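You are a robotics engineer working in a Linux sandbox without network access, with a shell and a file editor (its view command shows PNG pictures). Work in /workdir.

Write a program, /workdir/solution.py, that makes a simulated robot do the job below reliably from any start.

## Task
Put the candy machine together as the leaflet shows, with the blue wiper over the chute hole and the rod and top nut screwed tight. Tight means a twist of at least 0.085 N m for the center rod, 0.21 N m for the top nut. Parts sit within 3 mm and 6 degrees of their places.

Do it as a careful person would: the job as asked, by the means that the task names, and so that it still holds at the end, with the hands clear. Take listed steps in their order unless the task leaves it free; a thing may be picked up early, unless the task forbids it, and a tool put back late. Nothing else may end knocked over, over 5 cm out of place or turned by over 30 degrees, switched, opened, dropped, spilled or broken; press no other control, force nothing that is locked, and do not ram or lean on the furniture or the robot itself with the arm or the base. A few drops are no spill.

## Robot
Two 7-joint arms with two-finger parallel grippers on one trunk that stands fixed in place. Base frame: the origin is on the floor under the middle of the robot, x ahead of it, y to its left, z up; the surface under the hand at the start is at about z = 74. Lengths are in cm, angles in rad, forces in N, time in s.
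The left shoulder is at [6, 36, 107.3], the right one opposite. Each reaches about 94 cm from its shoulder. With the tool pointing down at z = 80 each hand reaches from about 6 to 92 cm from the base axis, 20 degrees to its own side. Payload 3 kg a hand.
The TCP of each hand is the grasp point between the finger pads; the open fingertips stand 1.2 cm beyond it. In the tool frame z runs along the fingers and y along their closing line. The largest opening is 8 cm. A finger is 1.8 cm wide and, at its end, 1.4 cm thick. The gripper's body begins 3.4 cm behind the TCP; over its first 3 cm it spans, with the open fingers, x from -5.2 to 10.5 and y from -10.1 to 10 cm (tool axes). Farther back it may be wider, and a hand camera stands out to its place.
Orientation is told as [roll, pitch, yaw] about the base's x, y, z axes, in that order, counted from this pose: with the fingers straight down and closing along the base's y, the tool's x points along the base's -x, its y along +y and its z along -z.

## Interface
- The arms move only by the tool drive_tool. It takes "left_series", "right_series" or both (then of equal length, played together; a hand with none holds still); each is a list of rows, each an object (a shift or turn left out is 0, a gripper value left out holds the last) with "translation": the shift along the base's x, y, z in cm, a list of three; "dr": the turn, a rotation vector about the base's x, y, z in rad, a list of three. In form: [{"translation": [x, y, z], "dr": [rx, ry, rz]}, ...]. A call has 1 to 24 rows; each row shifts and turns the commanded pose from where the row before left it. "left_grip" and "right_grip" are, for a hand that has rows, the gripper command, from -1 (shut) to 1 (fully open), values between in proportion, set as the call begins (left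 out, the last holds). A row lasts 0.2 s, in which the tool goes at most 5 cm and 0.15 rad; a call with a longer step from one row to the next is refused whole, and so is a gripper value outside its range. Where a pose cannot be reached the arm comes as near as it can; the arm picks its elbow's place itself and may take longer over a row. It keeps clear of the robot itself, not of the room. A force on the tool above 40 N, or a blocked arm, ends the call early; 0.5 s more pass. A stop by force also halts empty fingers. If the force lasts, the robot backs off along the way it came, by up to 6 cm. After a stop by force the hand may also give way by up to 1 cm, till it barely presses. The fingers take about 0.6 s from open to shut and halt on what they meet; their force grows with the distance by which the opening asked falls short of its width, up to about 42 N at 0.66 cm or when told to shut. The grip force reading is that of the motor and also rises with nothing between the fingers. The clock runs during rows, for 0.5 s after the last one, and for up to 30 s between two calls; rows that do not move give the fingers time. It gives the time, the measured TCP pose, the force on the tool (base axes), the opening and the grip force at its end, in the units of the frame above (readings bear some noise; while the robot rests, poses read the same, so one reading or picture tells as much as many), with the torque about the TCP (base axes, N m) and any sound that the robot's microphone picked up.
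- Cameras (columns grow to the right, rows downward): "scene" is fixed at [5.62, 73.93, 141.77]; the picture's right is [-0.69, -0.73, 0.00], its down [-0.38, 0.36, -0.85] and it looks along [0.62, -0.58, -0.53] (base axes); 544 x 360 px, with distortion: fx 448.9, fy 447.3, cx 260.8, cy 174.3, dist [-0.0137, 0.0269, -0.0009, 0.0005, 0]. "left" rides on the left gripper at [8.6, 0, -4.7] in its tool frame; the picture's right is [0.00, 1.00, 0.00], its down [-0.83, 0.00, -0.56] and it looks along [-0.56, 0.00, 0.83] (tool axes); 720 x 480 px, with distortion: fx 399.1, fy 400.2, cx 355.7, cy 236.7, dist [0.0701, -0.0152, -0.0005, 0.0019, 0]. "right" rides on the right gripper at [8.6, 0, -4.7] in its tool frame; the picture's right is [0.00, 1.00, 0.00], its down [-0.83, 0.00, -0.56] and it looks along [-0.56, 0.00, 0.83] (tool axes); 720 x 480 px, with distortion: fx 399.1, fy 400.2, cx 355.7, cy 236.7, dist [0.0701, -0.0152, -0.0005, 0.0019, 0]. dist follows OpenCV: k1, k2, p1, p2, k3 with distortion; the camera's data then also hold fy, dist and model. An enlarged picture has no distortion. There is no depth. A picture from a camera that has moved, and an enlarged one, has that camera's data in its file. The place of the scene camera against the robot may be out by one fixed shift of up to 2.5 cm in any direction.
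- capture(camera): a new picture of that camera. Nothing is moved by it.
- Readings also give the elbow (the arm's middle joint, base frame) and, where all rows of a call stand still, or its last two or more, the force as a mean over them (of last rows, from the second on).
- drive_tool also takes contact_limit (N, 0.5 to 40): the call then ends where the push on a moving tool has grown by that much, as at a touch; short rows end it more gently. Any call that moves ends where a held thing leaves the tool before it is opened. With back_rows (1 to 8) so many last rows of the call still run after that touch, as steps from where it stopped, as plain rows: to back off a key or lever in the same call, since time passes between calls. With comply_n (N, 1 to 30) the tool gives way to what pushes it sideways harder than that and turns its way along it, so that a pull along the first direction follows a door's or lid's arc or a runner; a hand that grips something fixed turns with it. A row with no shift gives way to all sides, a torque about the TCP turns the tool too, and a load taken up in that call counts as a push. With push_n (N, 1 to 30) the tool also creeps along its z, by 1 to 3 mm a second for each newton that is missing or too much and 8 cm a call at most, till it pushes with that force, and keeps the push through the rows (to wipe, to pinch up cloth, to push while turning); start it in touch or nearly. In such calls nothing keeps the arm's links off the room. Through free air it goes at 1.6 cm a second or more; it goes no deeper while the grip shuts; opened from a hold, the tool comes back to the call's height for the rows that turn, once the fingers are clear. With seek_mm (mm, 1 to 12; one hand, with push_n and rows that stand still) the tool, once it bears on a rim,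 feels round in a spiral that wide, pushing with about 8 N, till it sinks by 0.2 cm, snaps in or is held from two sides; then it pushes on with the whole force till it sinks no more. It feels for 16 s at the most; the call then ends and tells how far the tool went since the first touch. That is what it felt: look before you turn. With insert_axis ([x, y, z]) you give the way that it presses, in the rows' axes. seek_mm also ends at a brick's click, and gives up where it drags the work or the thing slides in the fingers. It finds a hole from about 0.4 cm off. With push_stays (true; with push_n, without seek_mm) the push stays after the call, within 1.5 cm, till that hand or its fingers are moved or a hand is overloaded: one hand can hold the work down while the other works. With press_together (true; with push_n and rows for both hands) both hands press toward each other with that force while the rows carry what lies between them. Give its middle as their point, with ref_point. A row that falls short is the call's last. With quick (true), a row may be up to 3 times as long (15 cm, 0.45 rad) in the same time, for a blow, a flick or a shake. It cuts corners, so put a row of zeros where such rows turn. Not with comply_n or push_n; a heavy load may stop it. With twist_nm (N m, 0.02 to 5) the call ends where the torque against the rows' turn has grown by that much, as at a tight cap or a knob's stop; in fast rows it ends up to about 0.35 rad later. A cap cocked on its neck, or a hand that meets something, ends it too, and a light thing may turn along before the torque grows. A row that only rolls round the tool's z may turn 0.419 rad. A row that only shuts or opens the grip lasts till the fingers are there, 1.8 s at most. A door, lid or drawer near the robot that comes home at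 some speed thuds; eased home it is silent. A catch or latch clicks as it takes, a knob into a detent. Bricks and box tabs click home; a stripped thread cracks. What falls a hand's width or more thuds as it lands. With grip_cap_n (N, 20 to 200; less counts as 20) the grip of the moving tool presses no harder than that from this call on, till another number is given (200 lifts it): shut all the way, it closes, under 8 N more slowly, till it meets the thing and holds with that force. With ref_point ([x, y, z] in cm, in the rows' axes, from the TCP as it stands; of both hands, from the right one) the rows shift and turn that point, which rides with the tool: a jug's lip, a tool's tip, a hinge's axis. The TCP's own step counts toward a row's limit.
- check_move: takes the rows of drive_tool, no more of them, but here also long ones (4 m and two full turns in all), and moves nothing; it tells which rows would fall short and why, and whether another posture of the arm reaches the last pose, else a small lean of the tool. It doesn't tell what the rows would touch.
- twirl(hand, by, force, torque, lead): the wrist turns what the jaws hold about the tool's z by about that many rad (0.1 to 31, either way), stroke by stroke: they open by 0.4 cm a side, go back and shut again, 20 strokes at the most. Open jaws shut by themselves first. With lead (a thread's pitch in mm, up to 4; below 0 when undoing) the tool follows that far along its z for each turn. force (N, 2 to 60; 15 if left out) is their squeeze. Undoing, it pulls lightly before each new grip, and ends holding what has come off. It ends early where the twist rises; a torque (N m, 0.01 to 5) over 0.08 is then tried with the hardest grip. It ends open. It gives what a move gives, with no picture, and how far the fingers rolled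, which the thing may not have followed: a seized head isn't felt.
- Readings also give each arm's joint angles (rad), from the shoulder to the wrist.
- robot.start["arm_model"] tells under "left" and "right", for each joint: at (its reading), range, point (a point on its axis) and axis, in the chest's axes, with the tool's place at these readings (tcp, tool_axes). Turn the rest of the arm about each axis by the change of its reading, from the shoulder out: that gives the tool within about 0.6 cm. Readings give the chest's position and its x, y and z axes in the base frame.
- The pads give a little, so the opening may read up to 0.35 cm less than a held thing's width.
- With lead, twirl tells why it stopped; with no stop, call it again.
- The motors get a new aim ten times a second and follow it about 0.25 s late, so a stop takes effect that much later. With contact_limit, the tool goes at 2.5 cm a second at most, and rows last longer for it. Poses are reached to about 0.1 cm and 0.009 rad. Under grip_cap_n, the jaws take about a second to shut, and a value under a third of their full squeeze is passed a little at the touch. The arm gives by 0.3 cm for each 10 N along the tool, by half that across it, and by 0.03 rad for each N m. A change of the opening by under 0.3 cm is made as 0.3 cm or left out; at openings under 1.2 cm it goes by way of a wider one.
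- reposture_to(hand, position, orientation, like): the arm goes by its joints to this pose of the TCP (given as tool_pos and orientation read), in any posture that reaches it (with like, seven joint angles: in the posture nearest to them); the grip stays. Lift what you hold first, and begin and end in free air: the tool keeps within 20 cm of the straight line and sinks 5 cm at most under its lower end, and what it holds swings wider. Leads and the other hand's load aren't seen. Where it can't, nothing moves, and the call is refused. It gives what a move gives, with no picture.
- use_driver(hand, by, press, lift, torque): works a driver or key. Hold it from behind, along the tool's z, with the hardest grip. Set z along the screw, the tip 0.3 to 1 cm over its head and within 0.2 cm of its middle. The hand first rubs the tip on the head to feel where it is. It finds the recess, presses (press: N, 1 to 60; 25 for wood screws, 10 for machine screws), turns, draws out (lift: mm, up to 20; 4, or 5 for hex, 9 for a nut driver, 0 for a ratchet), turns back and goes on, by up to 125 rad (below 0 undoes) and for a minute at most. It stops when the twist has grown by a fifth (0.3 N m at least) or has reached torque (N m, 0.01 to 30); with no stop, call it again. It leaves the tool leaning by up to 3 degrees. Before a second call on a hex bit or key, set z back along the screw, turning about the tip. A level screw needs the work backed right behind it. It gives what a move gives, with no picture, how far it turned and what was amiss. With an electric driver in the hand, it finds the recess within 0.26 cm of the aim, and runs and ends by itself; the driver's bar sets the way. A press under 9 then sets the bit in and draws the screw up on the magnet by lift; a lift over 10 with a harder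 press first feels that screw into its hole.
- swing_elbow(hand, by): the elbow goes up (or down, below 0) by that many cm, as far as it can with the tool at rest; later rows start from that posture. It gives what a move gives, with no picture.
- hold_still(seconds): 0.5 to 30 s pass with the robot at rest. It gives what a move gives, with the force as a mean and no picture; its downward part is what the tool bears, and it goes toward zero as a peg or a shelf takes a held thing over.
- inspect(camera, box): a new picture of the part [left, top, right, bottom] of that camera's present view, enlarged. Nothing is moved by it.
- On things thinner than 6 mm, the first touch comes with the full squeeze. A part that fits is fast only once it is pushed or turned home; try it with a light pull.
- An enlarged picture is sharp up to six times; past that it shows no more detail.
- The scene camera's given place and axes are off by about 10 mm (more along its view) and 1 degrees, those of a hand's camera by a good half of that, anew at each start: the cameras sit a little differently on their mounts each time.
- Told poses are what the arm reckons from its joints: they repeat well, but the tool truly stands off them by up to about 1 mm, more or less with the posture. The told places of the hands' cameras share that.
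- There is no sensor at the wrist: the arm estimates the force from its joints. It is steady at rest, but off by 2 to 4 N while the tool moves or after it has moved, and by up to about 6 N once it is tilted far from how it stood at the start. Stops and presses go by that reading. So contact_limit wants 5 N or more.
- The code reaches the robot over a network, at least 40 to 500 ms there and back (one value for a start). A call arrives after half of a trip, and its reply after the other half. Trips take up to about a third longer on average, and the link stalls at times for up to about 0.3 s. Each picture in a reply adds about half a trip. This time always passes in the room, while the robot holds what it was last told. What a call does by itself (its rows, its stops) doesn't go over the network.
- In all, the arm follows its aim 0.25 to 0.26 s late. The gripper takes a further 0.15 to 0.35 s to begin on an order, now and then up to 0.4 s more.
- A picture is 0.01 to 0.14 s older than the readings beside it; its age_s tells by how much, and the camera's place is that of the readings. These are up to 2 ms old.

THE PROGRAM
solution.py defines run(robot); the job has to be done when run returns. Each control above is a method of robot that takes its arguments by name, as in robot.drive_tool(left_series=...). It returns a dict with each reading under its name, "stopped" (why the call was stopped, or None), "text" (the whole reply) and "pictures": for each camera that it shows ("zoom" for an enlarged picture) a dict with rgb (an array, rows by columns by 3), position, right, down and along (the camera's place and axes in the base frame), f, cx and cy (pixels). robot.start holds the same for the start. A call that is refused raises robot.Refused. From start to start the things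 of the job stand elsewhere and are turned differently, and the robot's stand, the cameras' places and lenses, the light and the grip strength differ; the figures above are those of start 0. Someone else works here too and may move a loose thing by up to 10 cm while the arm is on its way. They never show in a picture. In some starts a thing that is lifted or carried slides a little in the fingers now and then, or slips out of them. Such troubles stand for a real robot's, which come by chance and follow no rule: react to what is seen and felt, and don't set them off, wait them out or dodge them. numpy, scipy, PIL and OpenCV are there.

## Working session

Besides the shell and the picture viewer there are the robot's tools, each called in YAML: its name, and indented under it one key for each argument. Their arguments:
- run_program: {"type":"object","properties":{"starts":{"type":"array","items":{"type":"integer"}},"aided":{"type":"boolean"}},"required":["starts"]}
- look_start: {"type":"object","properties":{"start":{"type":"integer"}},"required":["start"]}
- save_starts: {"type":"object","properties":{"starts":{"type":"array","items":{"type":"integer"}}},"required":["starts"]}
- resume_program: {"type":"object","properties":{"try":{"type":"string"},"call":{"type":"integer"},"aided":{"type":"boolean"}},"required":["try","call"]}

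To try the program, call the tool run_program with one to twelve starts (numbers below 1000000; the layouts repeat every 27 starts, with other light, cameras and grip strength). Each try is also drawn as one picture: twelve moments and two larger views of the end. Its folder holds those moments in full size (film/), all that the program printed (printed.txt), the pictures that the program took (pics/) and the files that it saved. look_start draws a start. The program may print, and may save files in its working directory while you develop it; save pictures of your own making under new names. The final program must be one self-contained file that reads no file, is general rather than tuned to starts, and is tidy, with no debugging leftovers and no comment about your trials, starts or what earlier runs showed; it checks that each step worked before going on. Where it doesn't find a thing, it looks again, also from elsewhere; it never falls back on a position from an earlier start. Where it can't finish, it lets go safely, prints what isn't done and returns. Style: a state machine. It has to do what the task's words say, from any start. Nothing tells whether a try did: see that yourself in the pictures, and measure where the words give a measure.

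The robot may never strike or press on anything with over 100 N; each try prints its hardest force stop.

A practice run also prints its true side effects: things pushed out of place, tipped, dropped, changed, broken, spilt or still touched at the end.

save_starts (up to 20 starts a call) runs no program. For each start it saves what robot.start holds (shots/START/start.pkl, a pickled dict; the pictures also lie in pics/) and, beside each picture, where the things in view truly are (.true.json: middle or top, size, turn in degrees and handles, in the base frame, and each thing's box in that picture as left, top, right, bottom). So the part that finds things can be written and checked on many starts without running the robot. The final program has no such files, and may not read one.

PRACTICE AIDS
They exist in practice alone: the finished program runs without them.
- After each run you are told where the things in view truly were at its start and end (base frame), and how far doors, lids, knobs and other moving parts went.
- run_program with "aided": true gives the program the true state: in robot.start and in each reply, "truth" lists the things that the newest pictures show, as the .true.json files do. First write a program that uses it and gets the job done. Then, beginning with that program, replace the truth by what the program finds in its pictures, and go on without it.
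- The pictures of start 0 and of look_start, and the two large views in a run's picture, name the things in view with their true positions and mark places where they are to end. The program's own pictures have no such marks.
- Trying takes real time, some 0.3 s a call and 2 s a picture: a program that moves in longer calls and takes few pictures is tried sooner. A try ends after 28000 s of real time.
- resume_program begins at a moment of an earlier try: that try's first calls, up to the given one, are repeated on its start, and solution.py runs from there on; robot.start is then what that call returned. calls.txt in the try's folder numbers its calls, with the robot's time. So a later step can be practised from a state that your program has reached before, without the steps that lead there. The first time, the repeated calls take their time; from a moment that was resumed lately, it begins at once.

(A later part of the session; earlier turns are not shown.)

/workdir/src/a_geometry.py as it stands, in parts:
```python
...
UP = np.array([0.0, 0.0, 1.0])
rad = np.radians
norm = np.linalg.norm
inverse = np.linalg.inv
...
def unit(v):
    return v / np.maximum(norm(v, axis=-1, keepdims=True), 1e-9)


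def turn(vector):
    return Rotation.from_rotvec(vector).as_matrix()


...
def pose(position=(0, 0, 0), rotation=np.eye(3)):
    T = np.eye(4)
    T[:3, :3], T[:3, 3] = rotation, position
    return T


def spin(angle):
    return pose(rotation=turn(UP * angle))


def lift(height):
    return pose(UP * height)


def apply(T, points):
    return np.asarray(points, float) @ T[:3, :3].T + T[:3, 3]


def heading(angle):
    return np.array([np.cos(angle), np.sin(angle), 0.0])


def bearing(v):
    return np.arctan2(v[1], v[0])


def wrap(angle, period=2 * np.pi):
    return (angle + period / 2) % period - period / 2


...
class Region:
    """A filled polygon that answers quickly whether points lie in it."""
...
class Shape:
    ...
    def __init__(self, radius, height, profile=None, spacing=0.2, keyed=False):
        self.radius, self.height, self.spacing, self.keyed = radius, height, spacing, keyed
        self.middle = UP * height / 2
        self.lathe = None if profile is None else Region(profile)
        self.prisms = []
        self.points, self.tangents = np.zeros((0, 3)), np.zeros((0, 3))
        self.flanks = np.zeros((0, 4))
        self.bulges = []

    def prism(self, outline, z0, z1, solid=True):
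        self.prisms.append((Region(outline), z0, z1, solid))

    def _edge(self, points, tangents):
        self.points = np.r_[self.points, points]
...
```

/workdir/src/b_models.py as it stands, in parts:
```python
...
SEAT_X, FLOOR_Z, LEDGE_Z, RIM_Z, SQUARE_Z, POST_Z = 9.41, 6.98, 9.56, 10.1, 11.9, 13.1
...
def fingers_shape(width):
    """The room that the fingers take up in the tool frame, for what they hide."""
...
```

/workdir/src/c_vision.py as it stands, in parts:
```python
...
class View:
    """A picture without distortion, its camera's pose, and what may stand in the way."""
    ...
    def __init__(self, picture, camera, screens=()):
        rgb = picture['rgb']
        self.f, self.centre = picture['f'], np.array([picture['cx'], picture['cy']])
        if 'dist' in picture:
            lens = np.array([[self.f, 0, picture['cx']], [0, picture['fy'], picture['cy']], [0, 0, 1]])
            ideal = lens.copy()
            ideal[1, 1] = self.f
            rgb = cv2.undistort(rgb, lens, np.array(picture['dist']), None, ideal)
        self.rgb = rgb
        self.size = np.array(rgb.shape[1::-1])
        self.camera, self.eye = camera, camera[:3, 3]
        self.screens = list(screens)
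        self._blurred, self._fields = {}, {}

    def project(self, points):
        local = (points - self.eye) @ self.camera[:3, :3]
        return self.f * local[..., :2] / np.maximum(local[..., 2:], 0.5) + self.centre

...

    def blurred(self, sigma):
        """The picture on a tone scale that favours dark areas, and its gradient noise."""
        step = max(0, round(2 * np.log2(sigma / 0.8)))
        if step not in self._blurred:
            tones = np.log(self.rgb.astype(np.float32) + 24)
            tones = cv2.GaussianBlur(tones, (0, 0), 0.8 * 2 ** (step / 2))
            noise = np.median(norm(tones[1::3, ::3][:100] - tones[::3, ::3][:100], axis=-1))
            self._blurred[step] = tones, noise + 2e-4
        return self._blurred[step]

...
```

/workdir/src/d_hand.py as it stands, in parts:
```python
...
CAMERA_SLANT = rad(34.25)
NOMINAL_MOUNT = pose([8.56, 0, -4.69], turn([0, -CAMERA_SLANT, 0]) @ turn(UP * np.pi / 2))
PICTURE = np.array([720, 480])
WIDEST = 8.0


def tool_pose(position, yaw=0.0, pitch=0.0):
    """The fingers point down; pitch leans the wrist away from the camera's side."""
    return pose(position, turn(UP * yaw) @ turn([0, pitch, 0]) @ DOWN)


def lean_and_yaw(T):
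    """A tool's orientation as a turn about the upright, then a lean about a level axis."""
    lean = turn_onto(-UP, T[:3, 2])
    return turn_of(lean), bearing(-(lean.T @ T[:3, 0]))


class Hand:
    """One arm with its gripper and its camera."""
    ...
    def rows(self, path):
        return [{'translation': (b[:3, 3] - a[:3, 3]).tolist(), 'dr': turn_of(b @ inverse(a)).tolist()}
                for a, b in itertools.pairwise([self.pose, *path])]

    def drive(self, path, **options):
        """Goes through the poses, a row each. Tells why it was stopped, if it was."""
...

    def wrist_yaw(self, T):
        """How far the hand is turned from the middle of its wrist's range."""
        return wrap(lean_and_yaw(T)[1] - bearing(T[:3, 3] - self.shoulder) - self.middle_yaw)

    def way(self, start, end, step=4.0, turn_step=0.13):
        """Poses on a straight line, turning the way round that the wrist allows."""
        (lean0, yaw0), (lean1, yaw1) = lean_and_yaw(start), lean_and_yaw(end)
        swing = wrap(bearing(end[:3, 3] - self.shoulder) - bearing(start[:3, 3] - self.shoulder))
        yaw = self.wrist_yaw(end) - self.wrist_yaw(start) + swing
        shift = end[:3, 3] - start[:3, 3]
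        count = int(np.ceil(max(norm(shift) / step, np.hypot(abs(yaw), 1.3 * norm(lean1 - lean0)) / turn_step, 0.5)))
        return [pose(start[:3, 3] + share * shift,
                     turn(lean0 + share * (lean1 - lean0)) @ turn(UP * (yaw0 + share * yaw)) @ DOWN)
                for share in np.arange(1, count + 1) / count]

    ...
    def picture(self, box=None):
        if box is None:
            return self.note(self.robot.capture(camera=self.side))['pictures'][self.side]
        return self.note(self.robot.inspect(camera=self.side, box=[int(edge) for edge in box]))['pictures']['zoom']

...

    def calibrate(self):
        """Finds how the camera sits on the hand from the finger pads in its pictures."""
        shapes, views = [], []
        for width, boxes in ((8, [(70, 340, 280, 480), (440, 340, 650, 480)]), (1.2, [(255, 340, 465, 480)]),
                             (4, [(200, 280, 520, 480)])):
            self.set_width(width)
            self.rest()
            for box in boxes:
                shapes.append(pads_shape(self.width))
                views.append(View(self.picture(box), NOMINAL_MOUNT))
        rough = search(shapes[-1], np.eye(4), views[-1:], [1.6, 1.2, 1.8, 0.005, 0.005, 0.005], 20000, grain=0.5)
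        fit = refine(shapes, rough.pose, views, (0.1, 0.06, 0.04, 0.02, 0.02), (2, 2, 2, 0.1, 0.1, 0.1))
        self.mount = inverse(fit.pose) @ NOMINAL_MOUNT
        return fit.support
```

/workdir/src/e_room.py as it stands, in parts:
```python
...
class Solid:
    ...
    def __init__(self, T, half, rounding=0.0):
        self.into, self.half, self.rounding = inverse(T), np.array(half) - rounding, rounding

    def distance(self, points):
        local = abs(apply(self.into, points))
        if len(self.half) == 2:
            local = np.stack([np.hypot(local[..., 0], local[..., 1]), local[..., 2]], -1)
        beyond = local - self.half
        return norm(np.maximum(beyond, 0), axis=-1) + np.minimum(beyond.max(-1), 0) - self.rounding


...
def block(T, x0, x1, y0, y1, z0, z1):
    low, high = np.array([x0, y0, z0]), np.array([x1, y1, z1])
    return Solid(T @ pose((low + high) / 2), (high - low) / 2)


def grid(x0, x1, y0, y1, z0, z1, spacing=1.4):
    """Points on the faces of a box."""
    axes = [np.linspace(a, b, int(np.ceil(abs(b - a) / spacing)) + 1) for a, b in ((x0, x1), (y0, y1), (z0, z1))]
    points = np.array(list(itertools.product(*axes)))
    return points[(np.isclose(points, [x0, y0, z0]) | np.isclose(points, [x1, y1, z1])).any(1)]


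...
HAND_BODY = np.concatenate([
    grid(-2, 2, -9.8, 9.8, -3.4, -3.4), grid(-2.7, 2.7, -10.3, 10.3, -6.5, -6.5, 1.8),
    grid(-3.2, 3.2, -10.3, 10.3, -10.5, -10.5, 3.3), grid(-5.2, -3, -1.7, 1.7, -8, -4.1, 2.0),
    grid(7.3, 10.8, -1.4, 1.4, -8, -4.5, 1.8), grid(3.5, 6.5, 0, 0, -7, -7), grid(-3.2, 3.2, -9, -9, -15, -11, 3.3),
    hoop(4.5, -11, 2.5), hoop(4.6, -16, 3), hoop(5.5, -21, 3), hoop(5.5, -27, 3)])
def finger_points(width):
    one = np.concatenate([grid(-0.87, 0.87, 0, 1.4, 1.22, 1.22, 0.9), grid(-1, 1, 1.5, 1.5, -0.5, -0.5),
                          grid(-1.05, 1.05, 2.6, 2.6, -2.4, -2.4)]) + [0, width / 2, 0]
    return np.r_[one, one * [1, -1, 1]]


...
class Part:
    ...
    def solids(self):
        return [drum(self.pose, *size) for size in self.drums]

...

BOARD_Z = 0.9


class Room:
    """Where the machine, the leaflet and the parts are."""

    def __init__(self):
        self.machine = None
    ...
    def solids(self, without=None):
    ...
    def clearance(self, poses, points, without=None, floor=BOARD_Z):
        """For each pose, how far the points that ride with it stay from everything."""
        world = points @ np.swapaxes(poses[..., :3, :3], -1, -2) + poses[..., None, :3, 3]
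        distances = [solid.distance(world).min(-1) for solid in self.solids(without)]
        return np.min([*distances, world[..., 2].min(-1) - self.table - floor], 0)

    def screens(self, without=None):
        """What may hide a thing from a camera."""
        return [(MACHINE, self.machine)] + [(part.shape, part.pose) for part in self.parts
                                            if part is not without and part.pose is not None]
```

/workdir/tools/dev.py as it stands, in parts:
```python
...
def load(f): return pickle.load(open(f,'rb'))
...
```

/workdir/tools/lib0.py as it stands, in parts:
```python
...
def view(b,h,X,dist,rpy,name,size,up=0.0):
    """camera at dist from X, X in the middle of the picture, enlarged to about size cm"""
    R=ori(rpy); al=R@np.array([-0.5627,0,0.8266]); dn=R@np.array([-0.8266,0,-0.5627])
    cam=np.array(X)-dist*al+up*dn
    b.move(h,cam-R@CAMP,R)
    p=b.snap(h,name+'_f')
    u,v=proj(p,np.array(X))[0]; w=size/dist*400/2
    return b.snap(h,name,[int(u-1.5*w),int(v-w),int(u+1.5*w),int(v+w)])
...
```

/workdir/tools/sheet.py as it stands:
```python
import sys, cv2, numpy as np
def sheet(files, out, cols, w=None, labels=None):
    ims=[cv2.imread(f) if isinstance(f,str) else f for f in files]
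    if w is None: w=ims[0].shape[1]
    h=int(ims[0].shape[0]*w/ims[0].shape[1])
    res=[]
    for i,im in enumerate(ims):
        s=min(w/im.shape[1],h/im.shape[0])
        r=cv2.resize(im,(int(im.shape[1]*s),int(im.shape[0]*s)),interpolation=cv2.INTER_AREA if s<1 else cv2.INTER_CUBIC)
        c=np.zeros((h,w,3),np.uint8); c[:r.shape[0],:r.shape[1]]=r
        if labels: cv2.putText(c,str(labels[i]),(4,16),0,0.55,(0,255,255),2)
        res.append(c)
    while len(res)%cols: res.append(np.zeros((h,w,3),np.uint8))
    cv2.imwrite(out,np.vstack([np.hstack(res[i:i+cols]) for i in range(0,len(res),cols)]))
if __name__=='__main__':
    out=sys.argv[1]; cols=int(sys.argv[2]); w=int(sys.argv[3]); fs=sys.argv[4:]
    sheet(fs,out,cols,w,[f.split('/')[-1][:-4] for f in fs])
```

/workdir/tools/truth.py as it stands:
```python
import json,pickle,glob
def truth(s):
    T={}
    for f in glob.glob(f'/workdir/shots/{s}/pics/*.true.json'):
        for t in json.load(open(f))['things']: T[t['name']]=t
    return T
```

```bash
cd /workdir; python - <<'E'
s=open('src/d_hand.py').read()
s=s.replace('''    def wrist_yaw(self, T):
        """How far the hand is turned from the middle of its wrist's range."""
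        return wrap(lean_and_yaw(T)[1] - bearing(T[:3, 3] - self.shoulder) - self.middle_yaw)
''','''    def posture(self, poses):
        """With the elbow up: reach to spare, the wrist's bend, and its turn from the middle of its range."""
        z = poses[..., :3, 2]
        flange = poses[..., :3, 3] - WRIST_BACK * z - self.shoulder
        forearm = flange
        for _ in range(3):
            outward = unit(forearm - dot(forearm, z)[..., None] * z)
            wrist = flange - WRIST_ASIDE * outward
            reach = norm(wrist, axis=-1)
            cosine = (FOREARM ** 2 + reach ** 2 - UPPER_ARM ** 2) / (2 * FOREARM * reach)
            dip = np.arccos(np.clip(cosine, -1, 1)) - np.arcsin(wrist[..., 2] / reach) + FOREARM_KINK
            forearm = np.cos(dip)[..., None] * unit(wrist * [1, 1, 0]) - np.sin(dip)[..., None] * UP
        bend = np.arccos(np.clip(dot(forearm, z), -1, 1)) * np.sign(dot(outward, flange))
        yaw = np.arctan2(dot(outward, -poses[..., :3, 1]), dot(outward, -poses[..., :3, 0]))
        return UPPER_ARM + FOREARM - reach, bend, wrap(yaw - self.middle_yaw)

    def ease(self, poses):
        """How far inside the arm's limits the poses lie, in about cm."""
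        spare, bend, yaw = self.posture(poses)
        return np.min([spare, 15 * (bend - 0.3), 12 * (WRIST_RANGE - abs(yaw))], 0)
''')
s=s.replace('''        yaw = self.wrist_yaw(end) - self.wrist_yaw(start) + swing
''','''        yaw = self.posture(end)[2] - self.posture(start)[2] + swing
        yaw += wrap(yaw1 - yaw0 - yaw)
''')
s=s.replace('''WIDEST = 8.0
''','''WIDEST = 8.0
UPPER_ARM, FOREARM, FOREARM_KINK = 32.65, 39.27, rad(12.1)
WRIST_BACK, WRIST_ASIDE, WRIST_RANGE = 20.7, 8.8, rad(162)
''')
open('src/d_hand.py','w').write(s)
s=open('src/a_geometry.py').read()
s=s.replace('''def turn(vector):''','''def dot(a, b):
    return (a * b).sum(-1)


def turn(vector):''')
open('src/a_geometry.py','w').write(s)
s=open('src/e_room.py').read()
s=s.replace('''        self.into, self.half, self.rounding = inverse(T), np.array(half) - rounding, rounding
''','''        self.into, self.half, self.rounding = inverse(T), np.array(half) - rounding, rounding
''')
s=s.replace('''        world = points @ np.swapaxes(poses[..., :3, :3], -1, -2) + poses[..., None, :3, 3]
        distances = [solid.distance(world).min(-1) for solid in self.solids(without)]
        return np.min([*distances, world[..., 2].min(-1) - self.table - floor], 0)
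''','''        world = carried(poses, points)
        least = np.minimum(world[..., 2].min(-1) - self.table - floor, AMPLE)
        centres, extent = world.mean(-2), norm(points - points.mean(0), axis=1).max()
        for solid in self.solids(without):
            near = solid.distance(centres) < extent + AMPLE
            least[near] = np.minimum(least[near], solid.distance(world[near]).min(-1))
        return least
''')
s=s.replace('''BOARD_Z = 0.9
''','''BOARD_Z = 0.9
AMPLE = 3.0


def carried(poses, points):
    return points @ np.swapaxes(poses[..., :3, :3], -1, -2) + poses[..., None, :3, 3]
''')
open('src/e_room.py','w').write(s)
E
cat > src/f_plan.py <<'E'
# ---------------------------------------------------------------- planning

YAWS = rad(np.arange(0, 360, 15))
PITCHES = rad(np.arange(-50, 51, 10))
STANDOFF = 6.0
CARRY_Z = 13.5

Grasp = namedtuple('Grasp', 'cost hand tool')


def penalty(value, least, enough):
    """Nothing from enough on, 1 at least, and endless below that."""
    return np.where(value < least, np.inf, (np.maximum(enough - value, 0) / (enough - least)) ** 2)


def shifted(poses, by):
    poses = np.array(poses)
    poses[..., :3, 3] += by
    return poses


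def way_out(poses):
    """The most upward direction in which open fingers slide off a thing."""
    closing = poses[..., :3, 1]
    return unit(UP - closing[..., 2:] * closing)


def lane_cost(hand, room, tools, out, heights, without=None):
    """The cost of tool poses that are also taken at some heights along a direction."""
    lane = np.array([shifted(tools, height * out) for height in heights])
    cost = penalty(hand.ease(lane).min(0), 0.8, 4.0)
    fair = np.isfinite(cost)
    cost[fair] += 2 * penalty(room.clearance(lane[:, fair], HAND_BODY, without).min(0), 0.35, 1.8)
    return cost


def pick_cost(hand, room, part, tools):
    cost = lane_cost(hand, room, tools, way_out(tools), (0, 3, STANDOFF), part)
    fair = np.isfinite(cost)
    tools = tools[fair]
    fingers = room.clearance(tools, finger_points(opening_for(part)), part, BOARD_Z - 0.2)
    own = np.min([solid.distance(carried(tools, HAND_BODY)).min(-1) for solid in part.solids()], 0)
    cost[fair] += penalty(fingers, 0.25, 0.5) + penalty(own, 0.25, 0.6)
    return cost


def place_cost(hand, room, part, holds):
    """The cost of tool poses, given in the part's frame, with the part in its seat."""
    tools = room.machine @ part.seat @ holds
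    rise = part.above - part.seat[2, 3]
    cost = lane_cost(hand, room, tools, UP, (0, rise / 2, max(rise, STANDOFF)), part)
    slant = np.arccos(-(tools @ NOMINAL_MOUNT)[..., 2, 2])
    return cost + (np.maximum(slant - rad(40), 0) / rad(30)) ** 2


def seatings(part):
    """The turns about its axis at which a part may be seated, as indices into YAWS."""
    return np.arange(0, len(YAWS), len(YAWS) // (part.turns or len(YAWS)))


def opening_for(part):
    return min(part.width + 1.8, WIDEST)


def plan_grasps(hands, room, part):
    """Grasps that suit both where the part lies and its seat, best first."""
    grasps = []
    for hand, higher in itertools.product(hands, (0.0, 0.3, 0.6)):
        if higher and (part.grip_z > 3 or any(grasp.cost < 3 * higher for grasp in grasps)):
            continue
        holds = np.array([[tool_pose(UP * (part.grip_z + higher), yaw, pitch) for pitch in PITCHES] for yaw in YAWS])
        seated = place_cost(hand, room, part, holds)
        cost = np.min([np.roll(seated, -k, 0) for k in seatings(part)], 0) + (PITCHES / rad(30)) ** 2 + 3 * higher
        if part.name == 'gear':
            cost[abs(wrap(YAWS, np.pi / 3)) > 0.01] = np.inf
        fair = np.isfinite(cost)
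        tools = part.pose @ holds[fair]
        cost = cost[fair] + pick_cost(hand, room, part, tools) + 0.1 * abs(hand.posture(tools)[2])
        grasps += [Grasp(c, hand, tool) for c, tool in zip(cost, tools) if np.isfinite(c)]
    return sorted(grasps, key=lambda grasp: grasp.cost)


def plan_route(hand, room, target, load=None):
    """Legs of a way to the target that keeps clear of everything, or None."""
    start = hand.pose
    points = np.r_[HAND_BODY, finger_points(hand.width)]
    if load is not None:
        points = np.r_[points, apply(inverse(hand.measured) @ load.pose, load.points())]
    ends = np.array([start, target])
    lowest = carried(ends, points)[..., 2].min(1)
    far = norm((target - start)[:2, 3]) > 15
    needed = np.maximum(room.table + CARRY_Z - lowest, 0) * far
    end_clearance, end_ease = room.clearance(ends, points, load), hand.ease(ends)
    for rise, pull in sorted(itertools.product((None, 0, 4, 8, 12, 17, 23), (0, 5, 11, 20)),
                             key=lambda way: (-3 if way[0] is None else way[0]) + 1.5 * way[1]):
        heights = ends[:, 2, 3] + needed
        if rise is not None:
            heights[:] = heights.max() + rise
        inward = unit((hand.shoulder - ends[:, :3, 3]) * [1, 1, 0])
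        corners = [start, *shifted(ends, pull * inward + (heights - ends[:, 2, 3])[:, None] * UP), target]
        path = np.array([T for a, b in itertools.pairwise(corners) for T in hand.way(a, b, 1.5, 0.15)])
        gone = norm(path[:, None, :3, 3] - ends[:, :3, 3], axis=-1)
        if (hand.ease(path) < min(0.8, end_ease.min() - 0.1)).any():
            continue
        wanted = np.minimum((end_clearance - 0.25 + 0.15 * gone).min(1), 2.0)
        if (room.clearance(path, points, load) >= wanted).all():
            return corners[1:]
    return None


def plan_views(hands, room, point, distance, slant, unlike=(), without=None):
    """Tool poses whose camera has a free sight of a point, best first.

    slant is the wanted angle of the sight from straight down; unlike holds camera
    places that the new one should differ from.
    """
    slants = rad(np.arange(0, 71, 10))
    found = []
    for hand in hands:
        tools = np.array([[tool_pose((0, 0, 0), yaw, CAMERA_SLANT - s) for s in slants] for yaw in YAWS])
        cameras = tools @ hand.mount
        back = -cameras[..., :3, 2]
        tools = shifted(tools, point + distance * back - cameras[..., :3, 3])
        cost = penalty(hand.ease(tools), 1.5, 4.0) + ((slants - slant) / rad(20)) ** 2
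        cost += 0.25 * abs(hand.posture(tools)[2] - hand.posture(hand.pose)[2])
        cost += 0.01 * norm(tools[..., :3, 3] - hand.pose[:3, 3], axis=-1)
        for eye in unlike:
            cost += 3 * penalty(norm(back - unit(eye - point), axis=-1), 0.2, 0.7)
        fair = np.isfinite(cost)
        tools, back, cost = tools[fair], back[fair], cost[fair]
        cost += penalty(room.clearance(tools, np.r_[HAND_BODY, finger_points(hand.width)]), 1.8, 3.0)
        if without is not room:
            sight = point + back[:, None] * np.linspace(3, distance, 14)[:, None]
            cost += 3 * penalty(np.min([solid.distance(sight).min(1) for solid in room.solids(without)], 0), 0, 2.5)
        found += [Grasp(c, hand, tool) for c, tool in zip(cost, tools) if np.isfinite(c)]
    return sorted(found, key=lambda view: view.cost)


E
cat >> tools/dev.py <<'E'
from truth import truth
NAMES=dict(gear='drive gear',wheel='portion wheel',wiper='wiper',rod='center rod',globe='globe',lid='globe lid',nut='top nut',dish='catch dish')
class FakeRobot:
    def __init__(s,n): s.start=load(f'/workdir/shots/{n}/start.pkl')
def true_room(n):
    T=truth(n); room=Room()
    b=T.get('candy machine base',dict(centre=[75.8,5.2,80.5],yaw=-90)); yaw=rad(b['yaw']-90)
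    room.machine=pose(np.r_[b['centre'][:2],74]-3.2*heading(yaw))@spin(yaw)
    room.leaflet=block(room.machine@pose([-10.3,0,0],turn([0,-rad(12),0])),-10,0,-80,80,-1,27)
    for p in room.parts:
        t=T[NAMES[p.name]]; p.pose=pose(np.array(t['centre'])-p.shape.middle)@spin(rad(t['yaw']))
        if p.name=='wiper': p.pose=p.pose@spin(-np.pi/2)@pose([-1.55,0,0])
    return room
E
cat > /tmp/a.py <<'E'
from dev import *
r=FakeRobot(0); L,R=Hand(r,'left'),Hand(r,'right')
for h in (L,R): print(h.posture(h.pose),h.joints)
room=true_room(0); print(room.parts[2].pose)
for n in range(27):
    room=true_room(n); r=FakeRobot(n); L,R=Hand(r,'left'),Hand(r,'right'); o=f'{n:2d} '; t=time.time()
    for p in room.parts:
        G=plan_grasps([L,R],room,p)
        if G:
            g=G[0]; hold=inverse(p.pose)@g.tool
            o+=f"{p.name} {g.hand.side[0]} {g.cost:4.1f} p{np.degrees(np.arcsin(hold[2,0])):3.0f} h{hold[2,3]-p.grip_z:.1f}|"
        else: o+=f'{p.name} NONE          |'
        p.pose=room.machine@p.seat
    print(o,round(time.time()-t,1))
E
tools/py /tmp/a.py
```

```text
(np.float64(29.878474071341877), np.float64(0.9029618634332544), np.float64(1.1737080587813695)) [ 0.295 -0.131  0.093  2.372  0.017  0.902  0.377]
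(np.float64(21.057112259178403), np.float64(1.0296281054871688), np.float64(-0.903589956682576)) [ 0.082  0.066  0.037  2.047 -0.003  1.028  0.12 ]
[[ -0.966   0.259   0.     68.797]
 [ -0.259  -0.966   0.    -30.799]
 [  0.      0.      1.     74.95 ]
 [  0.      0.      0.      1.   ]]
 0 gear l  1.4 p  0 h-0.0|wheel l  0.8 p  0 h0.0|wiper r  0.8 p-20 h0.0|rod r  0.5 p 20 h0.0|globe l  0.0 p  0 h-0.0|lid l  0.0 p  0 h-0.0|nut NONE          |dish r  5.1 p-30 h-0.0| 3.5
 1 gear r  1.9 p 30 h-0.0|wheel r  1.1 p 10 h0.0|wiper r  0.6 p 20 h0.0|rod r  0.1 p 10 h0.0|globe r  1.3 p 30 h-0.0|lid r  0.0 p  0 h-0.0|nut r  0.3 p 10 h-0.0|dish NONE          | 2.2
 2 gear r  3.7 p-20 h-0.0|wheel l  0.8 p  0 h0.0|wiper r  1.5 p-10 h0.0|rod r  0.5 p 20 h0.0|globe l  0.0 p  0 h-0.0|lid l  0.0 p  0 h-0.0|nut NONE          |dish r  5.9 p-30 h-0.0| 3.2
 3 gear r  2.3 p 20 h-0.0|wheel l  0.9 p 10 h0.0|wiper r  1.4 p-20 h0.0|rod r  0.6 p 20 h0.0|globe l  0.5 p 20 h-0.0|lid l  0.2 p-10 h-0.0|nut r  4.2 p-20 h0.6|dish r  5.7 p-30 h0.6| 2.8
 4 gear r  3.0 p 20 h-0.0|wheel r  1.3 p 20 h0.0|wiper r  1.3 p 30 h0.0|rod r  0.5 p 20 h0.0|globe l  0.2 p-10 h-0.0|lid l  0.2 p-10 h-0.0|nut l  0.0 p  0 h-0.0|dish NONE          | 3.4
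 5 gear l  1.4 p  0 h-0.0|wheel r  1.0 p-10 h0.0|wiper r  0.5 p-10 h0.0|rod r  0.1 p 10 h0.0|globe l  0.2 p 10 h-0.0|lid l  1.5 p  0 h-0.0|nut r  4.3 p-10 h0.6|dish l  6.5 p-30 h0.6| 4.4
 6 gear r  2.2 p-10 h-0.0|wheel r  1.1 p 10 h0.0|wiper r  0.5 p 20 h0.0|rod r  0.4 p 20 h0.0|globe l  0.7 p 20 h-0.0|lid l  0.7 p-10 h-0.0|nut r  0.9 p-20 h-0.0|dish l  5.9 p-30 h0.6| 2.3
 7 gear NONE          |wheel r  1.9 p 20 h0.0|wiper r  0.7 p 20 h0.0|rod r  0.6 p 20 h0.0|globe l  0.5 p 20 h-0.0|lid l  0.2 p-10 h-0.0|nut r  0.7 p 20 h-0.0|dish l  7.1 p-30 h0.6| 2.7
 8 gear r  2.7 p 30 h-0.0|wheel r  1.4 p 20 h0.0|wiper r  0.7 p 20 h0.0|rod r  0.6 p 20 h0.0|globe l  0.5 p 20 h-0.0|lid l  0.2 p-10 h-0.0|nut r  4.4 p-20 h0.6|dish r  6.3 p-30 h0.6| 2.7
 9 gear r  1.8 p 10 h-0.0|wheel r  0.8 p  0 h0.0|wiper r  0.2 p  0 h0.0|rod r  0.1 p-10 h0.0|globe l  0.2 p 10 h-0.0|lid l  0.1 p 10 h-0.0|nut r  0.1 p 10 h-0.0|dish l  6.0 p-30 h0.6| 3.5
10 gear l  1.4 p  0 h-0.0|wheel r  1.3 p 20 h0.0|wiper r  0.5 p 20 h0.0|rod r  0.4 p 20 h0.0|globe l  0.1 p  0 h-0.0|lid l  0.4 p-10 h-0.0|nut l  0.0 p  0 h-0.0|dish NONE          | 3.5
11 gear r  2.5 p-10 h-0.0|wheel l  0.8 p  0 h0.0|wiper r  0.6 p 20 h0.0|rod r  0.4 p 20 h0.0|globe l  0.1 p  0 h-0.0|lid l  0.3 p-10 h-0.0|nut l  0.2 p  0 h-0.0|dish NONE          | 3.0
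12 gear l  1.7 p  0 h-0.0|wheel r  1.6 p-10 h0.0|wiper r  0.8 p 10 h0.0|rod r  0.5 p 20 h0.0|globe l  0.1 p  0 h-0.0|lid l  0.0 p  0 h-0.0|nut l  0.0 p  0 h-0.0|dish r  5.1 p-30 h-0.0| 3.4
13 gear l  1.7 p  0 h-0.0|wheel r  2.7 p 30 h0.0|wiper l  1.4 p 20 h0.0|rod r  1.1 p 30 h0.0|globe l  0.5 p-10 h-0.0|lid l  0.1 p 10 h-0.0|nut r  1.5 p 30 h-0.0|dish r  5.8 p-30 h0.3| 2.5
14 gear l  1.4 p  0 h-0.0|wheel l  0.8 p  0 h0.0|wiper r  0.5 p 20 h0.0|rod r  0.5 p 20 h0.0|globe l  0.1 p  0 h-0.0|lid l  0.0 p  0 h-0.0|nut r  1.1 p-20 h-0.0|dish r  5.7 p-30 h-0.0| 3.2
15 gear l  1.4 p  0 h-0.0|wheel r  0.9 p 10 h0.0|wiper r  0.2 p-10 h0.0|rod r  0.1 p 10 h0.0|globe l  0.2 p 10 h-0.0|lid l  0.0 p  0 h-0.0|nut r  0.3 p-10 h-0.0|dish r  6.3 p-30 h0.6| 3.6
16 gear r  1.9 p 30 h-0.0|wheel l  1.0 p-10 h0.0|wiper r  1.9 p 40 h0.0|rod r  0.6 p 20 h0.0|globe l  0.5 p 20 h-0.0|lid l  0.2 p-10 h-0.0|nut r  1.2 p-20 h-0.0|dish r  6.1 p-30 h0.6| 2.8
17 gear r  1.8 p 10 h-0.0|wheel r  0.9 p 10 h0.0|wiper r  0.5 p-10 h0.0|rod r  0.2 p-10 h0.0|globe l  0.2 p 10 h-0.0|lid l  0.1 p  0 h-0.0|nut r  0.3 p-10 h-0.0|dish r  5.8 p-30 h0.6| 3.4
18 gear l  1.4 p  0 h-0.0|wheel l  1.0 p-10 h0.0|wiper NONE          |rod r  0.5 p 20 h0.0|globe l  0.0 p  0 h-0.0|lid l  0.0 p  0 h-0.0|nut r  1.2 p-20 h-0.0|dish NONE          | 3.6
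19 gear NONE          |wheel r  1.2 p 20 h0.0|wiper r  3.3 p-10 h0.0|rod r  0.6 p 20 h0.0|globe l  0.0 p  0 h-0.0|lid l  0.0 p  0 h-0.0|nut l  1.8 p  0 h0.6|dish NONE          | 4.3
20 gear l  1.4 p  0 h-0.0|wheel r  1.5 p-10 h0.0|wiper r  0.8 p 20 h0.0|rod r  0.1 p 10 h0.0|globe l  0.2 p 10 h-0.0|lid NONE          |nut r  0.5 p-10 h-0.0|dish r  5.8 p-30 h0.6| 3.9
21 gear l  1.4 p  0 h-0.0|wheel l  0.9 p  0 h0.0|wiper r  4.3 p-20 h0.3|rod r  0.4 p 20 h0.0|globe l  0.1 p  0 h-0.0|lid l  0.1 p  0 h-0.0|nut r  0.5 p 20 h-0.0|dish NONE          | 3.5
22 gear r  2.0 p 20 h-0.0|wheel r  1.2 p 10 h0.0|wiper r  0.3 p 10 h0.0|rod r  0.5 p 20 h0.0|globe l  0.5 p 20 h-0.0|lid l  0.8 p-10 h-0.0|nut r  4.9 p-20 h0.6|dish r  6.0 p-30 h0.6| 2.5
23 gear l  1.6 p  0 h-0.0|wheel r  0.8 p  0 h0.0|wiper r  0.6 p  0 h0.0|rod r  0.1 p 10 h0.0|globe l  0.2 p-10 h-0.0|lid l  0.1 p 10 h-0.0|nut r  0.1 p 10 h-0.0|dish l  6.5 p-30 h0.6| 3.7
24 gear r  4.3 p-10 h-0.0|wheel l  0.8 p  0 h0.0|wiper r  1.8 p 10 h0.0|rod r  0.5 p 20 h0.0|globe l  0.0 p  0 h-0.0|lid l  0.0 p  0 h-0.0|nut l  0.2 p-10 h-0.0|dish r  5.8 p-30 h-0.0| 3.1
25 gear l  1.8 p-10 h-0.0|wheel r  1.4 p 20 h0.0|wiper r  1.4 p 30 h0.0|rod r  0.6 p 20 h0.0|globe l  0.5 p 20 h-0.0|lid l  0.2 p-10 h-0.0|nut r  1.1 p-20 h-0.0|dish l  6.4 p-30 h0.6| 2.6
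26 gear r  1.7 p 10 h-0.0|wheel r  1.0 p-10 h0.0|wiper l  0.0 p  0 h0.0|rod r  0.1 p 10 h0.0|globe l  0.2 p 10 h-0.0|lid l  1.7 p 10 h-0.0|nut r  0.3 p-10 h-0.0|dish r  6.0 p-30 h0.6| 4.0
```

```bash
cd /workdir; python - <<'E'
s=open('src/e_room.py').read()
s=s.replace('''    grid(7.3, 10.8, -1.4, 1.4, -8, -4.5, 1.8), grid(3.5, 6.5, 0, 0, -7, -7),''','''    [(x, y, z) for x, z in ((9.6, -4.6), (10.9, -6.4), (8.7, -8), (7.3, -6), (5, -7.5)) for y in (-1.3, 1.3)],
   ''')
open('src/e_room.py','w').write(s)
E
cat > /tmp/a.py <<'E'
from dev import *
np.set_printoptions(precision=1)
for n in (11,1):
    room=true_room(n); r=FakeRobot(n); L,R=Hand(r,'left'),Hand(r,'right')
    for p in room.parts[:-1]: p.pose=room.machine@p.seat
    p=room.parts[-1]
    for h in ((L,R) if n!=1 else (R,)):
      for yaw in (180,165,195,0,15,-15):
        o=f'{h.side} {yaw:4d} '
        for pitch in (10,15,20,25,30,35,40):
            T=room.machine@p.seat@tool_pose(UP*2.3,rad(yaw),rad(-pitch if abs(yaw)>90 else pitch))
            lane=np.array([shifted(T,k*UP) for k in (0,1,3,6)])
            sp,b,y=h.posture(T); c=room.clearance(lane,HAND_BODY,p)
            o+=f"|{pitch}: b{b:.2f} c{c[:2].min():.1f},{c.min():.1f} y{y:.1f}"
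        print(o)
E
tools/py /tmp/a.py
```

```text
left  180 |10: b0.34 c-0.8,-1.6 y1.4|15: b0.24 c-0.3,-1.1 y1.5|20: b0.17 c0.2,-0.6 y1.6|25: b0.17 c0.7,-0.1 y1.6|30: b0.22 c1.2,0.5 y1.9|35: b0.27 c0.6,0.6 y2.3|40: b0.31 c-0.3,-0.3 y2.8
left  165 |10: b0.32 c-1.1,-1.9 y1.0|15: b0.18 c-0.6,-1.4 y1.1|20: b0.07 c-0.1,-0.9 y0.9|25: b0.12 c0.4,-0.3 y1.0|30: b0.23 c0.9,0.2 y1.2|35: b0.30 c0.6,0.6 y1.7|40: b-0.18 c-0.3,-0.3 y2.9
left  195 |10: b0.39 c-1.1,-1.9 y1.7|15: b0.32 c-0.6,-1.4 y1.9|20: b0.29 c-0.1,-0.9 y2.1|25: b0.28 c0.4,-0.3 y2.2|30: b0.32 c0.9,0.2 y2.4|35: b0.37 c0.6,0.6 y2.6|40: b0.43 c-0.3,-0.3 y2.8
left    0 |10: b0.34 c-4.2,-5.1 y-1.8|15: b0.24 c-4.9,-4.9 y-1.6|20: b0.17 c-4.7,-4.7 y-1.5|25: b0.17 c-4.0,-4.0 y-1.5|30: b0.22 c-3.2,-3.2 y-1.3|35: b0.27 c-2.2,-2.2 y-0.8|40: b0.31 c-1.4,-1.4 y-0.4
left   15 |10: b0.39 c-4.4,-5.1 y-1.4|15: b0.32 c-5.0,-5.0 y-1.3|20: b0.29 c-5.1,-5.1 y-1.1|25: b0.28 c-4.4,-4.4 y-0.9|30: b0.32 c-3.5,-3.5 y-0.8|35: b0.37 c-2.6,-2.6 y-0.5|40: b0.43 c-1.8,-1.8 y-0.3
left  -15 |10: b0.32 c-4.4,-5.1 y-2.1|15: b0.18 c-5.0,-5.0 y-2.1|20: b0.07 c-5.1,-5.1 y-2.2|25: b0.12 c-4.4,-4.4 y-2.2|30: b0.23 c-3.5,-3.5 y-2.0|35: b0.30 c-2.6,-2.6 y-1.5|40: b-0.18 c-1.8,-1.8 y-0.2
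right  180 |10: b0.64 c-0.8,-1.6 y-1.6|15: b0.54 c-0.3,-1.1 y-1.7|20: b0.47 c0.2,-0.6 y-1.9|25: b0.42 c0.7,-0.1 y-2.0|30: b0.39 c1.2,0.5 y-2.2|35: b0.39 c0.6,0.6 y-2.3|40: b0.42 c-0.3,-0.3 y-2.5
right  165 |10: b0.70 c-1.1,-1.9 y-1.9|15: b0.64 c-0.6,-1.4 y-2.0|20: b0.60 c-0.1,-0.9 y-2.1|25: b0.58 c0.4,-0.3 y-2.3|30: b0.57 c0.9,0.2 y-2.4|35: b0.59 c0.6,0.6 y-2.5|40: b0.62 c-0.3,-0.3 y-2.7
right  195 |10: b0.59 c-1.1,-1.9 y-1.3|15: b0.47 c-0.6,-1.4 y-1.4|20: b0.36 c-0.1,-0.9 y-1.5|25: b0.27 c0.4,-0.3 y-1.6|30: b0.22 c0.9,0.2 y-1.7|35: b0.22 c0.6,0.6 y-1.8|40: b0.27 c-0.3,-0.3 y-2.0
right    0 |10: b0.64 c-4.2,-5.1 y1.5|15: b0.54 c-4.9,-4.9 y1.4|20: b0.47 c-4.7,-4.7 y1.3|25: b0.42 c-4.0,-4.0 y1.1|30: b0.39 c-3.2,-3.2 y1.0|35: b0.39 c-2.2,-2.2 y0.8|40: b0.42 c-1.4,-1.4 y0.7
right   15 |10: b0.59 c-4.4,-5.1 y1.8|15: b0.47 c-5.0,-5.0 y1.8|20: b0.36 c-5.1,-5.1 y1.6|25: b0.27 c-4.4,-4.4 y1.5|30: b0.22 c-3.5,-3.5 y1.4|35: b0.22 c-2.6,-2.6 y1.4|40: b0.27 c-1.8,-1.8 y1.1
right  -15 |10: b0.70 c-4.4,-5.1 y1.2|15: b0.64 c-5.0,-5.0 y1.1|20: b0.60 c-5.1,-5.1 y1.0|25: b0.58 c-4.4,-4.4 y0.9|30: b0.57 c-3.5,-3.5 y0.7|35: b0.59 c-2.6,-2.6 y0.6|40: b0.62 c-1.8,-1.8 y0.5
right  180 |10: b0.20 c-0.8,-1.6 y-2.0|15: b0.20 c-0.3,-1.1 y-2.2|20: b0.24 c0.2,-0.6 y-2.4|25: b0.30 c0.7,-0.1 y-2.7|30: b0.37 c1.2,0.5 y-2.9|35: b0.45 c0.6,0.6 y-3.1|40: b0.54 c-0.3,-0.3 y3.0
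right  165 |10: b0.26 c-1.1,-1.9 y-2.3|15: b0.28 c-0.6,-1.4 y-2.5|20: b0.33 c-0.1,-0.9 y-2.7|25: b0.39 c0.4,-0.3 y-2.9|30: b0.47 c0.9,0.2 y-3.0|35: b0.55 c0.6,0.6 y3.1|40: b0.63 c-0.3,-0.3 y3.0
right  195 |10: b0.13 c-1.1,-1.9 y-1.7|15: b0.14 c-0.6,-1.4 y-1.7|20: b0.20 c-0.1,-0.9 y-2.0|25: b0.25 c0.4,-0.3 y-2.4|30: b0.29 c0.9,0.2 y-2.8|35: b0.36 c0.6,0.6 y3.1|40: b0.45 c-0.3,-0.3 y2.9
right    0 |10: b0.20 c-4.2,-5.1 y1.1|15: b0.20 c-4.9,-4.9 y1.0|20: b0.24 c-4.7,-4.7 y0.8|25: b0.30 c-4.0,-4.0 y0.5|30: b0.37 c-3.2,-3.2 y0.2|35: b0.45 c-2.2,-2.2 y0.0|40: b0.54 c-1.4,-1.4 y-0.1
right   15 |10: b0.13 c-4.4,-5.1 y1.5|15: b0.14 c-5.0,-5.0 y1.5|20: b0.20 c-5.1,-5.1 y1.2|25: b0.25 c-4.4,-4.4 y0.7|30: b0.29 c-3.5,-3.5 y0.3|35: b0.36 c-2.6,-2.6 y-0.0|40: b0.45 c-1.8,-1.8 y-0.2
right  -15 |10: b0.26 c-4.4,-5.1 y0.8|15: b0.28 c-5.0,-5.0 y0.6|20: b0.33 c-5.1,-5.1 y0.4|25: b0.39 c-4.4,-4.4 y0.3|30: b0.47 c-3.5,-3.5 y0.1|35: b0.55 c-2.6,-2.6 y-0.0|40: b0.63 c-1.8,-1.8 y-0.1
```

```bash
cd /workdir; python - <<'E'
s=open('src/d_hand.py').read()
s=s.replace('''        forearm = flange
        for _ in range(3):
            outward = unit(forearm - dot(forearm, z)[..., None] * z)
''','''        forearm = unit(flange)
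        for _ in range(3):
            ahead = forearm + 0.35 * unit(flange)
            outward = unit(ahead - dot(ahead, z)[..., None] * z)
''')
s=s.replace("bend = np.arccos(np.clip(dot(forearm, z), -1, 1)) * np.sign(dot(outward, flange))","bend = np.arctan2(dot(forearm, outward), dot(forearm, z))")
s=s.replace("return np.min([spare, 15 * (bend - 0.3), 12 * (WRIST_RANGE - abs(yaw))], 0)","return np.min([spare, 1.6 + 4 * bend, 12 * (WRIST_RANGE - abs(yaw))], 0)")
s=s.replace('''    def calibrate(self):''','''    def can_follow(self, corners):
        """Asks the robot whether the tool can go through these poses."""
        path = [T for a, b in itertools.pairwise([self.pose, *corners]) for T in self.way(a, b, 20, 0.5)]
        return 'fall short' not in self.robot.check_move(**{self.side + '_series': self.rows(path[:24])})['text']

    def follow(self, corners):
        path = []
        for a, b in itertools.pairwise([self.pose, *corners]):
            if not np.allclose(a, b):
                path += self.way(a, b) + [b]
        return self.drive(path)

    def elbow_swing(self):
        """The angle by which the elbow is off its highest place."""
        axis = unit(apply(self.measured, -WRIST_BACK * UP) - self.shoulder)
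        return abs(np.arcsin(unit(np.cross(axis, self.elbow - self.shoulder)) @ UP))

    def calibrate(self):''')
open('src/d_hand.py','w').write(s)
s=open('src/f_plan.py').read()
s=s.replace('''def lane_cost(''','''def arm_cost(hand, poses):
    """Grows near the arm's limits, and as the wrist straightens, which makes the elbow wander."""
    return penalty(hand.ease(poses), 0.8, 3.5) + (np.maximum(0.6 - hand.posture(poses)[1], 0) / 0.2) ** 2


def lane_cost(''')
s=s.replace("cost = penalty(hand.ease(lane).min(0), 0.8, 4.0)","cost = arm_cost(hand, lane).max(0)")
s=s.replace("cost = penalty(hand.ease(tools), 1.5, 4.0) + ((slants","cost = 2 * arm_cost(hand, tools) + ((slants")
s=s.replace('''        if without is not room:
            sight = point + back[:, None] * np.linspace(3, distance, 14)[:, None]
            cost += 3 * penalty(np.min([solid.distance(sight).min(1) for solid in room.solids(without)], 0), 0, 2.5)
''','''        if part is not None:
            sight = point + back[:, None] * np.linspace(3, distance, 14)[:, None]
            cost += 3 * penalty(np.min([solid.distance(sight).min(1) for solid in room.solids(part)], 0), 0, 2.5)
''').replace("unlike=(), without=None):","unlike=(), part=None):").replace("whose camera has a free sight of a point, best first.","whose camera looks at a point, best first; for a part, with nothing in the way.")
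open('src/f_plan.py','w').write(s)
E
cat > src/g_find.py <<'E'
# ---------------------------------------------------------------- finding things by their colour

CELL = 0.25
BASE_COLOUR = (0.96, 0.23, -1.3)


class Chart:
    """A level grid in some frame, onto which views are laid as if all lay at one height."""

    def __init__(self, frame, x0, x1, y0, y1):
        self.frame = frame
        x, y = np.meshgrid(np.arange(x0, x1, CELL), np.arange(y0, y1, CELL), indexing='ij')
        self.cells = np.stack([x, y, 0 * x], -1)

    def laid(self, view, height):
        """The view's tones against those of the table, and which cells it shows."""
        pixels = view.project(apply(self.frame @ lift(height), self.cells)).astype(np.float32)
        return (cv2.remap(view.tones(), pixels, None, cv2.INTER_LINEAR),
                cv2.remap(view.free(), pixels, None, cv2.INTER_NEAREST))


def ring_mean(values, inner, outer):
    reach = int(outer / CELL) + 1
    distance = CELL * np.hypot(*np.mgrid[-reach:reach + 1, -reach:reach + 1])
    kernel = ((distance >= inner) & (distance <= outer)).astype(np.float32)
    return cv2.filter2D(values, -1, kernel / kernel.sum(), borderType=cv2.BORDER_CONSTANT)


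def redness(tones):
    return np.clip((tones[..., 0] - 0.3) / 0.3, 0, 1)


def machine_guesses(view, table):
    """Poses of the machine that the red in a view suggests."""
    chart = Chart(lift(table), 15, 105, -85, 85)
    layers = [redness(tones) * free for tones, free in (chart.laid(view, z) for z in (0.6, 4.5, 9))]
    score = sum(ring_mean(layer, 0, 5.6) for layer in layers) / 3
    if score.max() < 0.5:
        return []
    centre = chart.cells.reshape(-1, 3)[score.argmax()] + table * UP
    tongue = ring_mean(layers[0], 0, 3.0)
    yaws = bearing(view.eye - centre) + rad(np.arange(-110, 111, 2))
    cells = np.round(((centre + SEAT_X * np.array([heading(yaw) for yaw in yaws])) - chart.cells[0, 0]) / CELL)
    red = tongue[tuple(np.clip(cells[:, :2].astype(int), 0, np.array(tongue.shape) - 1).T)]
    return [pose(centre) @ spin(yaws[np.convolve(red, np.hanning(15), 'same').argmax()])]


E
python - <<'E'
s=open('/workdir/src/c_vision.py').read()
s=s.replace('''        rgb = picture['rgb']
''','''        rgb = picture['rgb']
        self.filled = np.ones(rgb.shape[:2], np.float32)
''')
s=s.replace('''            rgb = cv2.undistort(rgb, lens, np.array(picture['dist']), None, ideal)
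''','''            rgb, self.filled = (cv2.undistort(layer, lens, np.array(picture['dist']), None, ideal)
                                for layer in (rgb, self.filled))
''')
s=s.replace('''    def blurred(self, sigma):''','''    def free(self):
        """1 where the picture shows the room, 0 on the fingers and beyond its border."""
        free = (self.filled > 0.99).astype(np.float32)
        for shape, place in self.screens[:1]:
            for corners in shape.blocks:
                cv2.fillConvexPoly(free, cv2.convexHull(self.project(apply(place, corners)).astype(np.int32)), 0)
        return cv2.erode(free, np.ones((7, 7), np.uint8), borderValue=0)

    def tones(self):
        """Redness, blueness and brightness as logarithms, against those of the wood in the picture."""
        red, green, blue = np.moveaxis(np.log(cv2.GaussianBlur(self.rgb.astype(np.float32), (0, 0), 0.8) + 4), -1, 0)
        tones = np.stack([red - green, blue - green, green], -1)
        sample = tones[::6, ::6][self.free()[::6, ::6] > 0]
        yellowness = sample[:, 0].clip(max=0.3) - sample[:, 1]
        return tones - np.median(sample[yellowness > np.percentile(yellowness, 80) - 0.2], 0)

    def blurred(self, sigma):''')
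open('/workdir/src/c_vision.py','w').write(s)
s=open('/workdir/src/a_geometry.py').read()
s=s.replace('''        self.prisms = []
''','''        self.prisms, self.blocks = [], []
''').replace('''        self.prisms.append((Region(outline), z0, z1, solid))
''','''        self.prisms.append((Region(outline), z0, z1, solid))
        self.blocks.append([(x, y, z) for x, y in outline for z in (z0, z1)])
''')
open('/workdir/src/a_geometry.py','w').write(s)
E
cat > /tmp/a.py <<'E'
from dev import *
ims=[]
for n in range(27):
    r=FakeRobot(n); room=true_room(n); o=f'{n:2d} '
    for side in ('left','right'):
        h=Hand(r,side); v=View(r.start['pictures'][side],h.pose@h.mount,[(fingers_shape(h.width),h.pose)])
        t=time.time(); G=machine_guesses(v,74)
        for g in G:
            d=inverse(room.machine)@g; o+=f'{side} {d[:2,3]} {np.degrees(bearing(d[:,0])):.0f} w{h.width} | '
    print(o,time.time()-t)
E
tools/py /tmp/a.py
```

```text
 0 left [ 1.5  -1.55] 3 w8.01 |  0.07782816886901855
 1 left [ 8.574 -2.475] -111 w8.0 | right [-0.618  0.354] 7 w8.0 |  0.09767293930053711
 2 left [-1.25  0.2 ] -2 w8.0 |  0.07993841171264648
 3 left [-2.75  0.45] -2 w8.0 |  0.0791478157043457
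 4 left [ 0.   -0.55] 2 w8.0 |  0.07268071174621582
 5 left [-0.75  0.45] -3 w8.0 |  0.07396101951599121
 6 left [-1.75  0.95] -3 w8.0 |  0.07222986221313477
 7 left [-2.5  0.2] 2 w7.99 |  0.07247209548950195
 8 left [5.  0.7] 1 w7.99 | right [4.  1.7] -6 w7.99 |  0.07932066917419434
 9 left [-1.75  0.2 ] -2 w8.0 | right [3.  0.7] -13 w8.0 |  0.08522510528564453
10 left [-1.5   0.95] -3 w8.0 |  0.07290410995483398
11 left [-0.5  0.2] -3 w8.01 | right [-0.5   0.45] 6 w8.01 |  0.08118319511413574
12 left [-1.75 -0.3 ] -0 w8.01 | right [4.   3.95] -19 w8.01 |  0.07955241203308105
13 left [ 5.5  -1.55] 20 w8.0 | right [2.5 2.7] -15 w8.0 |  0.07927989959716797
14 left [ 2.5  -0.05] 1 w8.0 |  0.07185816764831543
15 left [-0.25  0.2 ] -3 w8.0 |  0.07381606101989746
16 left [-0.75  0.45] -2 w8.0 | right [4.  2.7] -13 w8.0 |  0.07915258407592773
17 left [-1.   0.7] -4 w7.99 | right [4.   4.45] -16 w7.99 |  0.07967209815979004
18 left [-0.75 -0.55] -3 w7.99 |  0.06993794441223145
19 left [-0.75  0.2 ] -1 w8.0 |  0.07207322120666504
20 left [ 2.   -0.05] 5 w8.01 | right [1.75 3.95] -12 w8.01 |  0.07774806022644043
21 left [-0.75  0.7 ] -4 w8.0 |  0.07604575157165527
22 left [-0.75 -0.55] -1 w8.01 | right [3.25 4.95] -18 w8.01 |  0.08256077766418457
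23 left [ 1.75 -0.8 ] 4 w8.01 | right [2.5  3.95] -11 w8.01 |  0.08283853530883789
24 left [0.5 0.2] 3 w8.02 |  0.07105731964111328
25 left [-0.25 -0.3 ] -3 w7.99 | right [-0.5  -1.05] 7 w7.99 |  0.07830929756164551
26 left [ 0.75 -0.05] -1 w8.0 | right [3.5 1.7] -8 w8.0 |  0.0801694393157959
```

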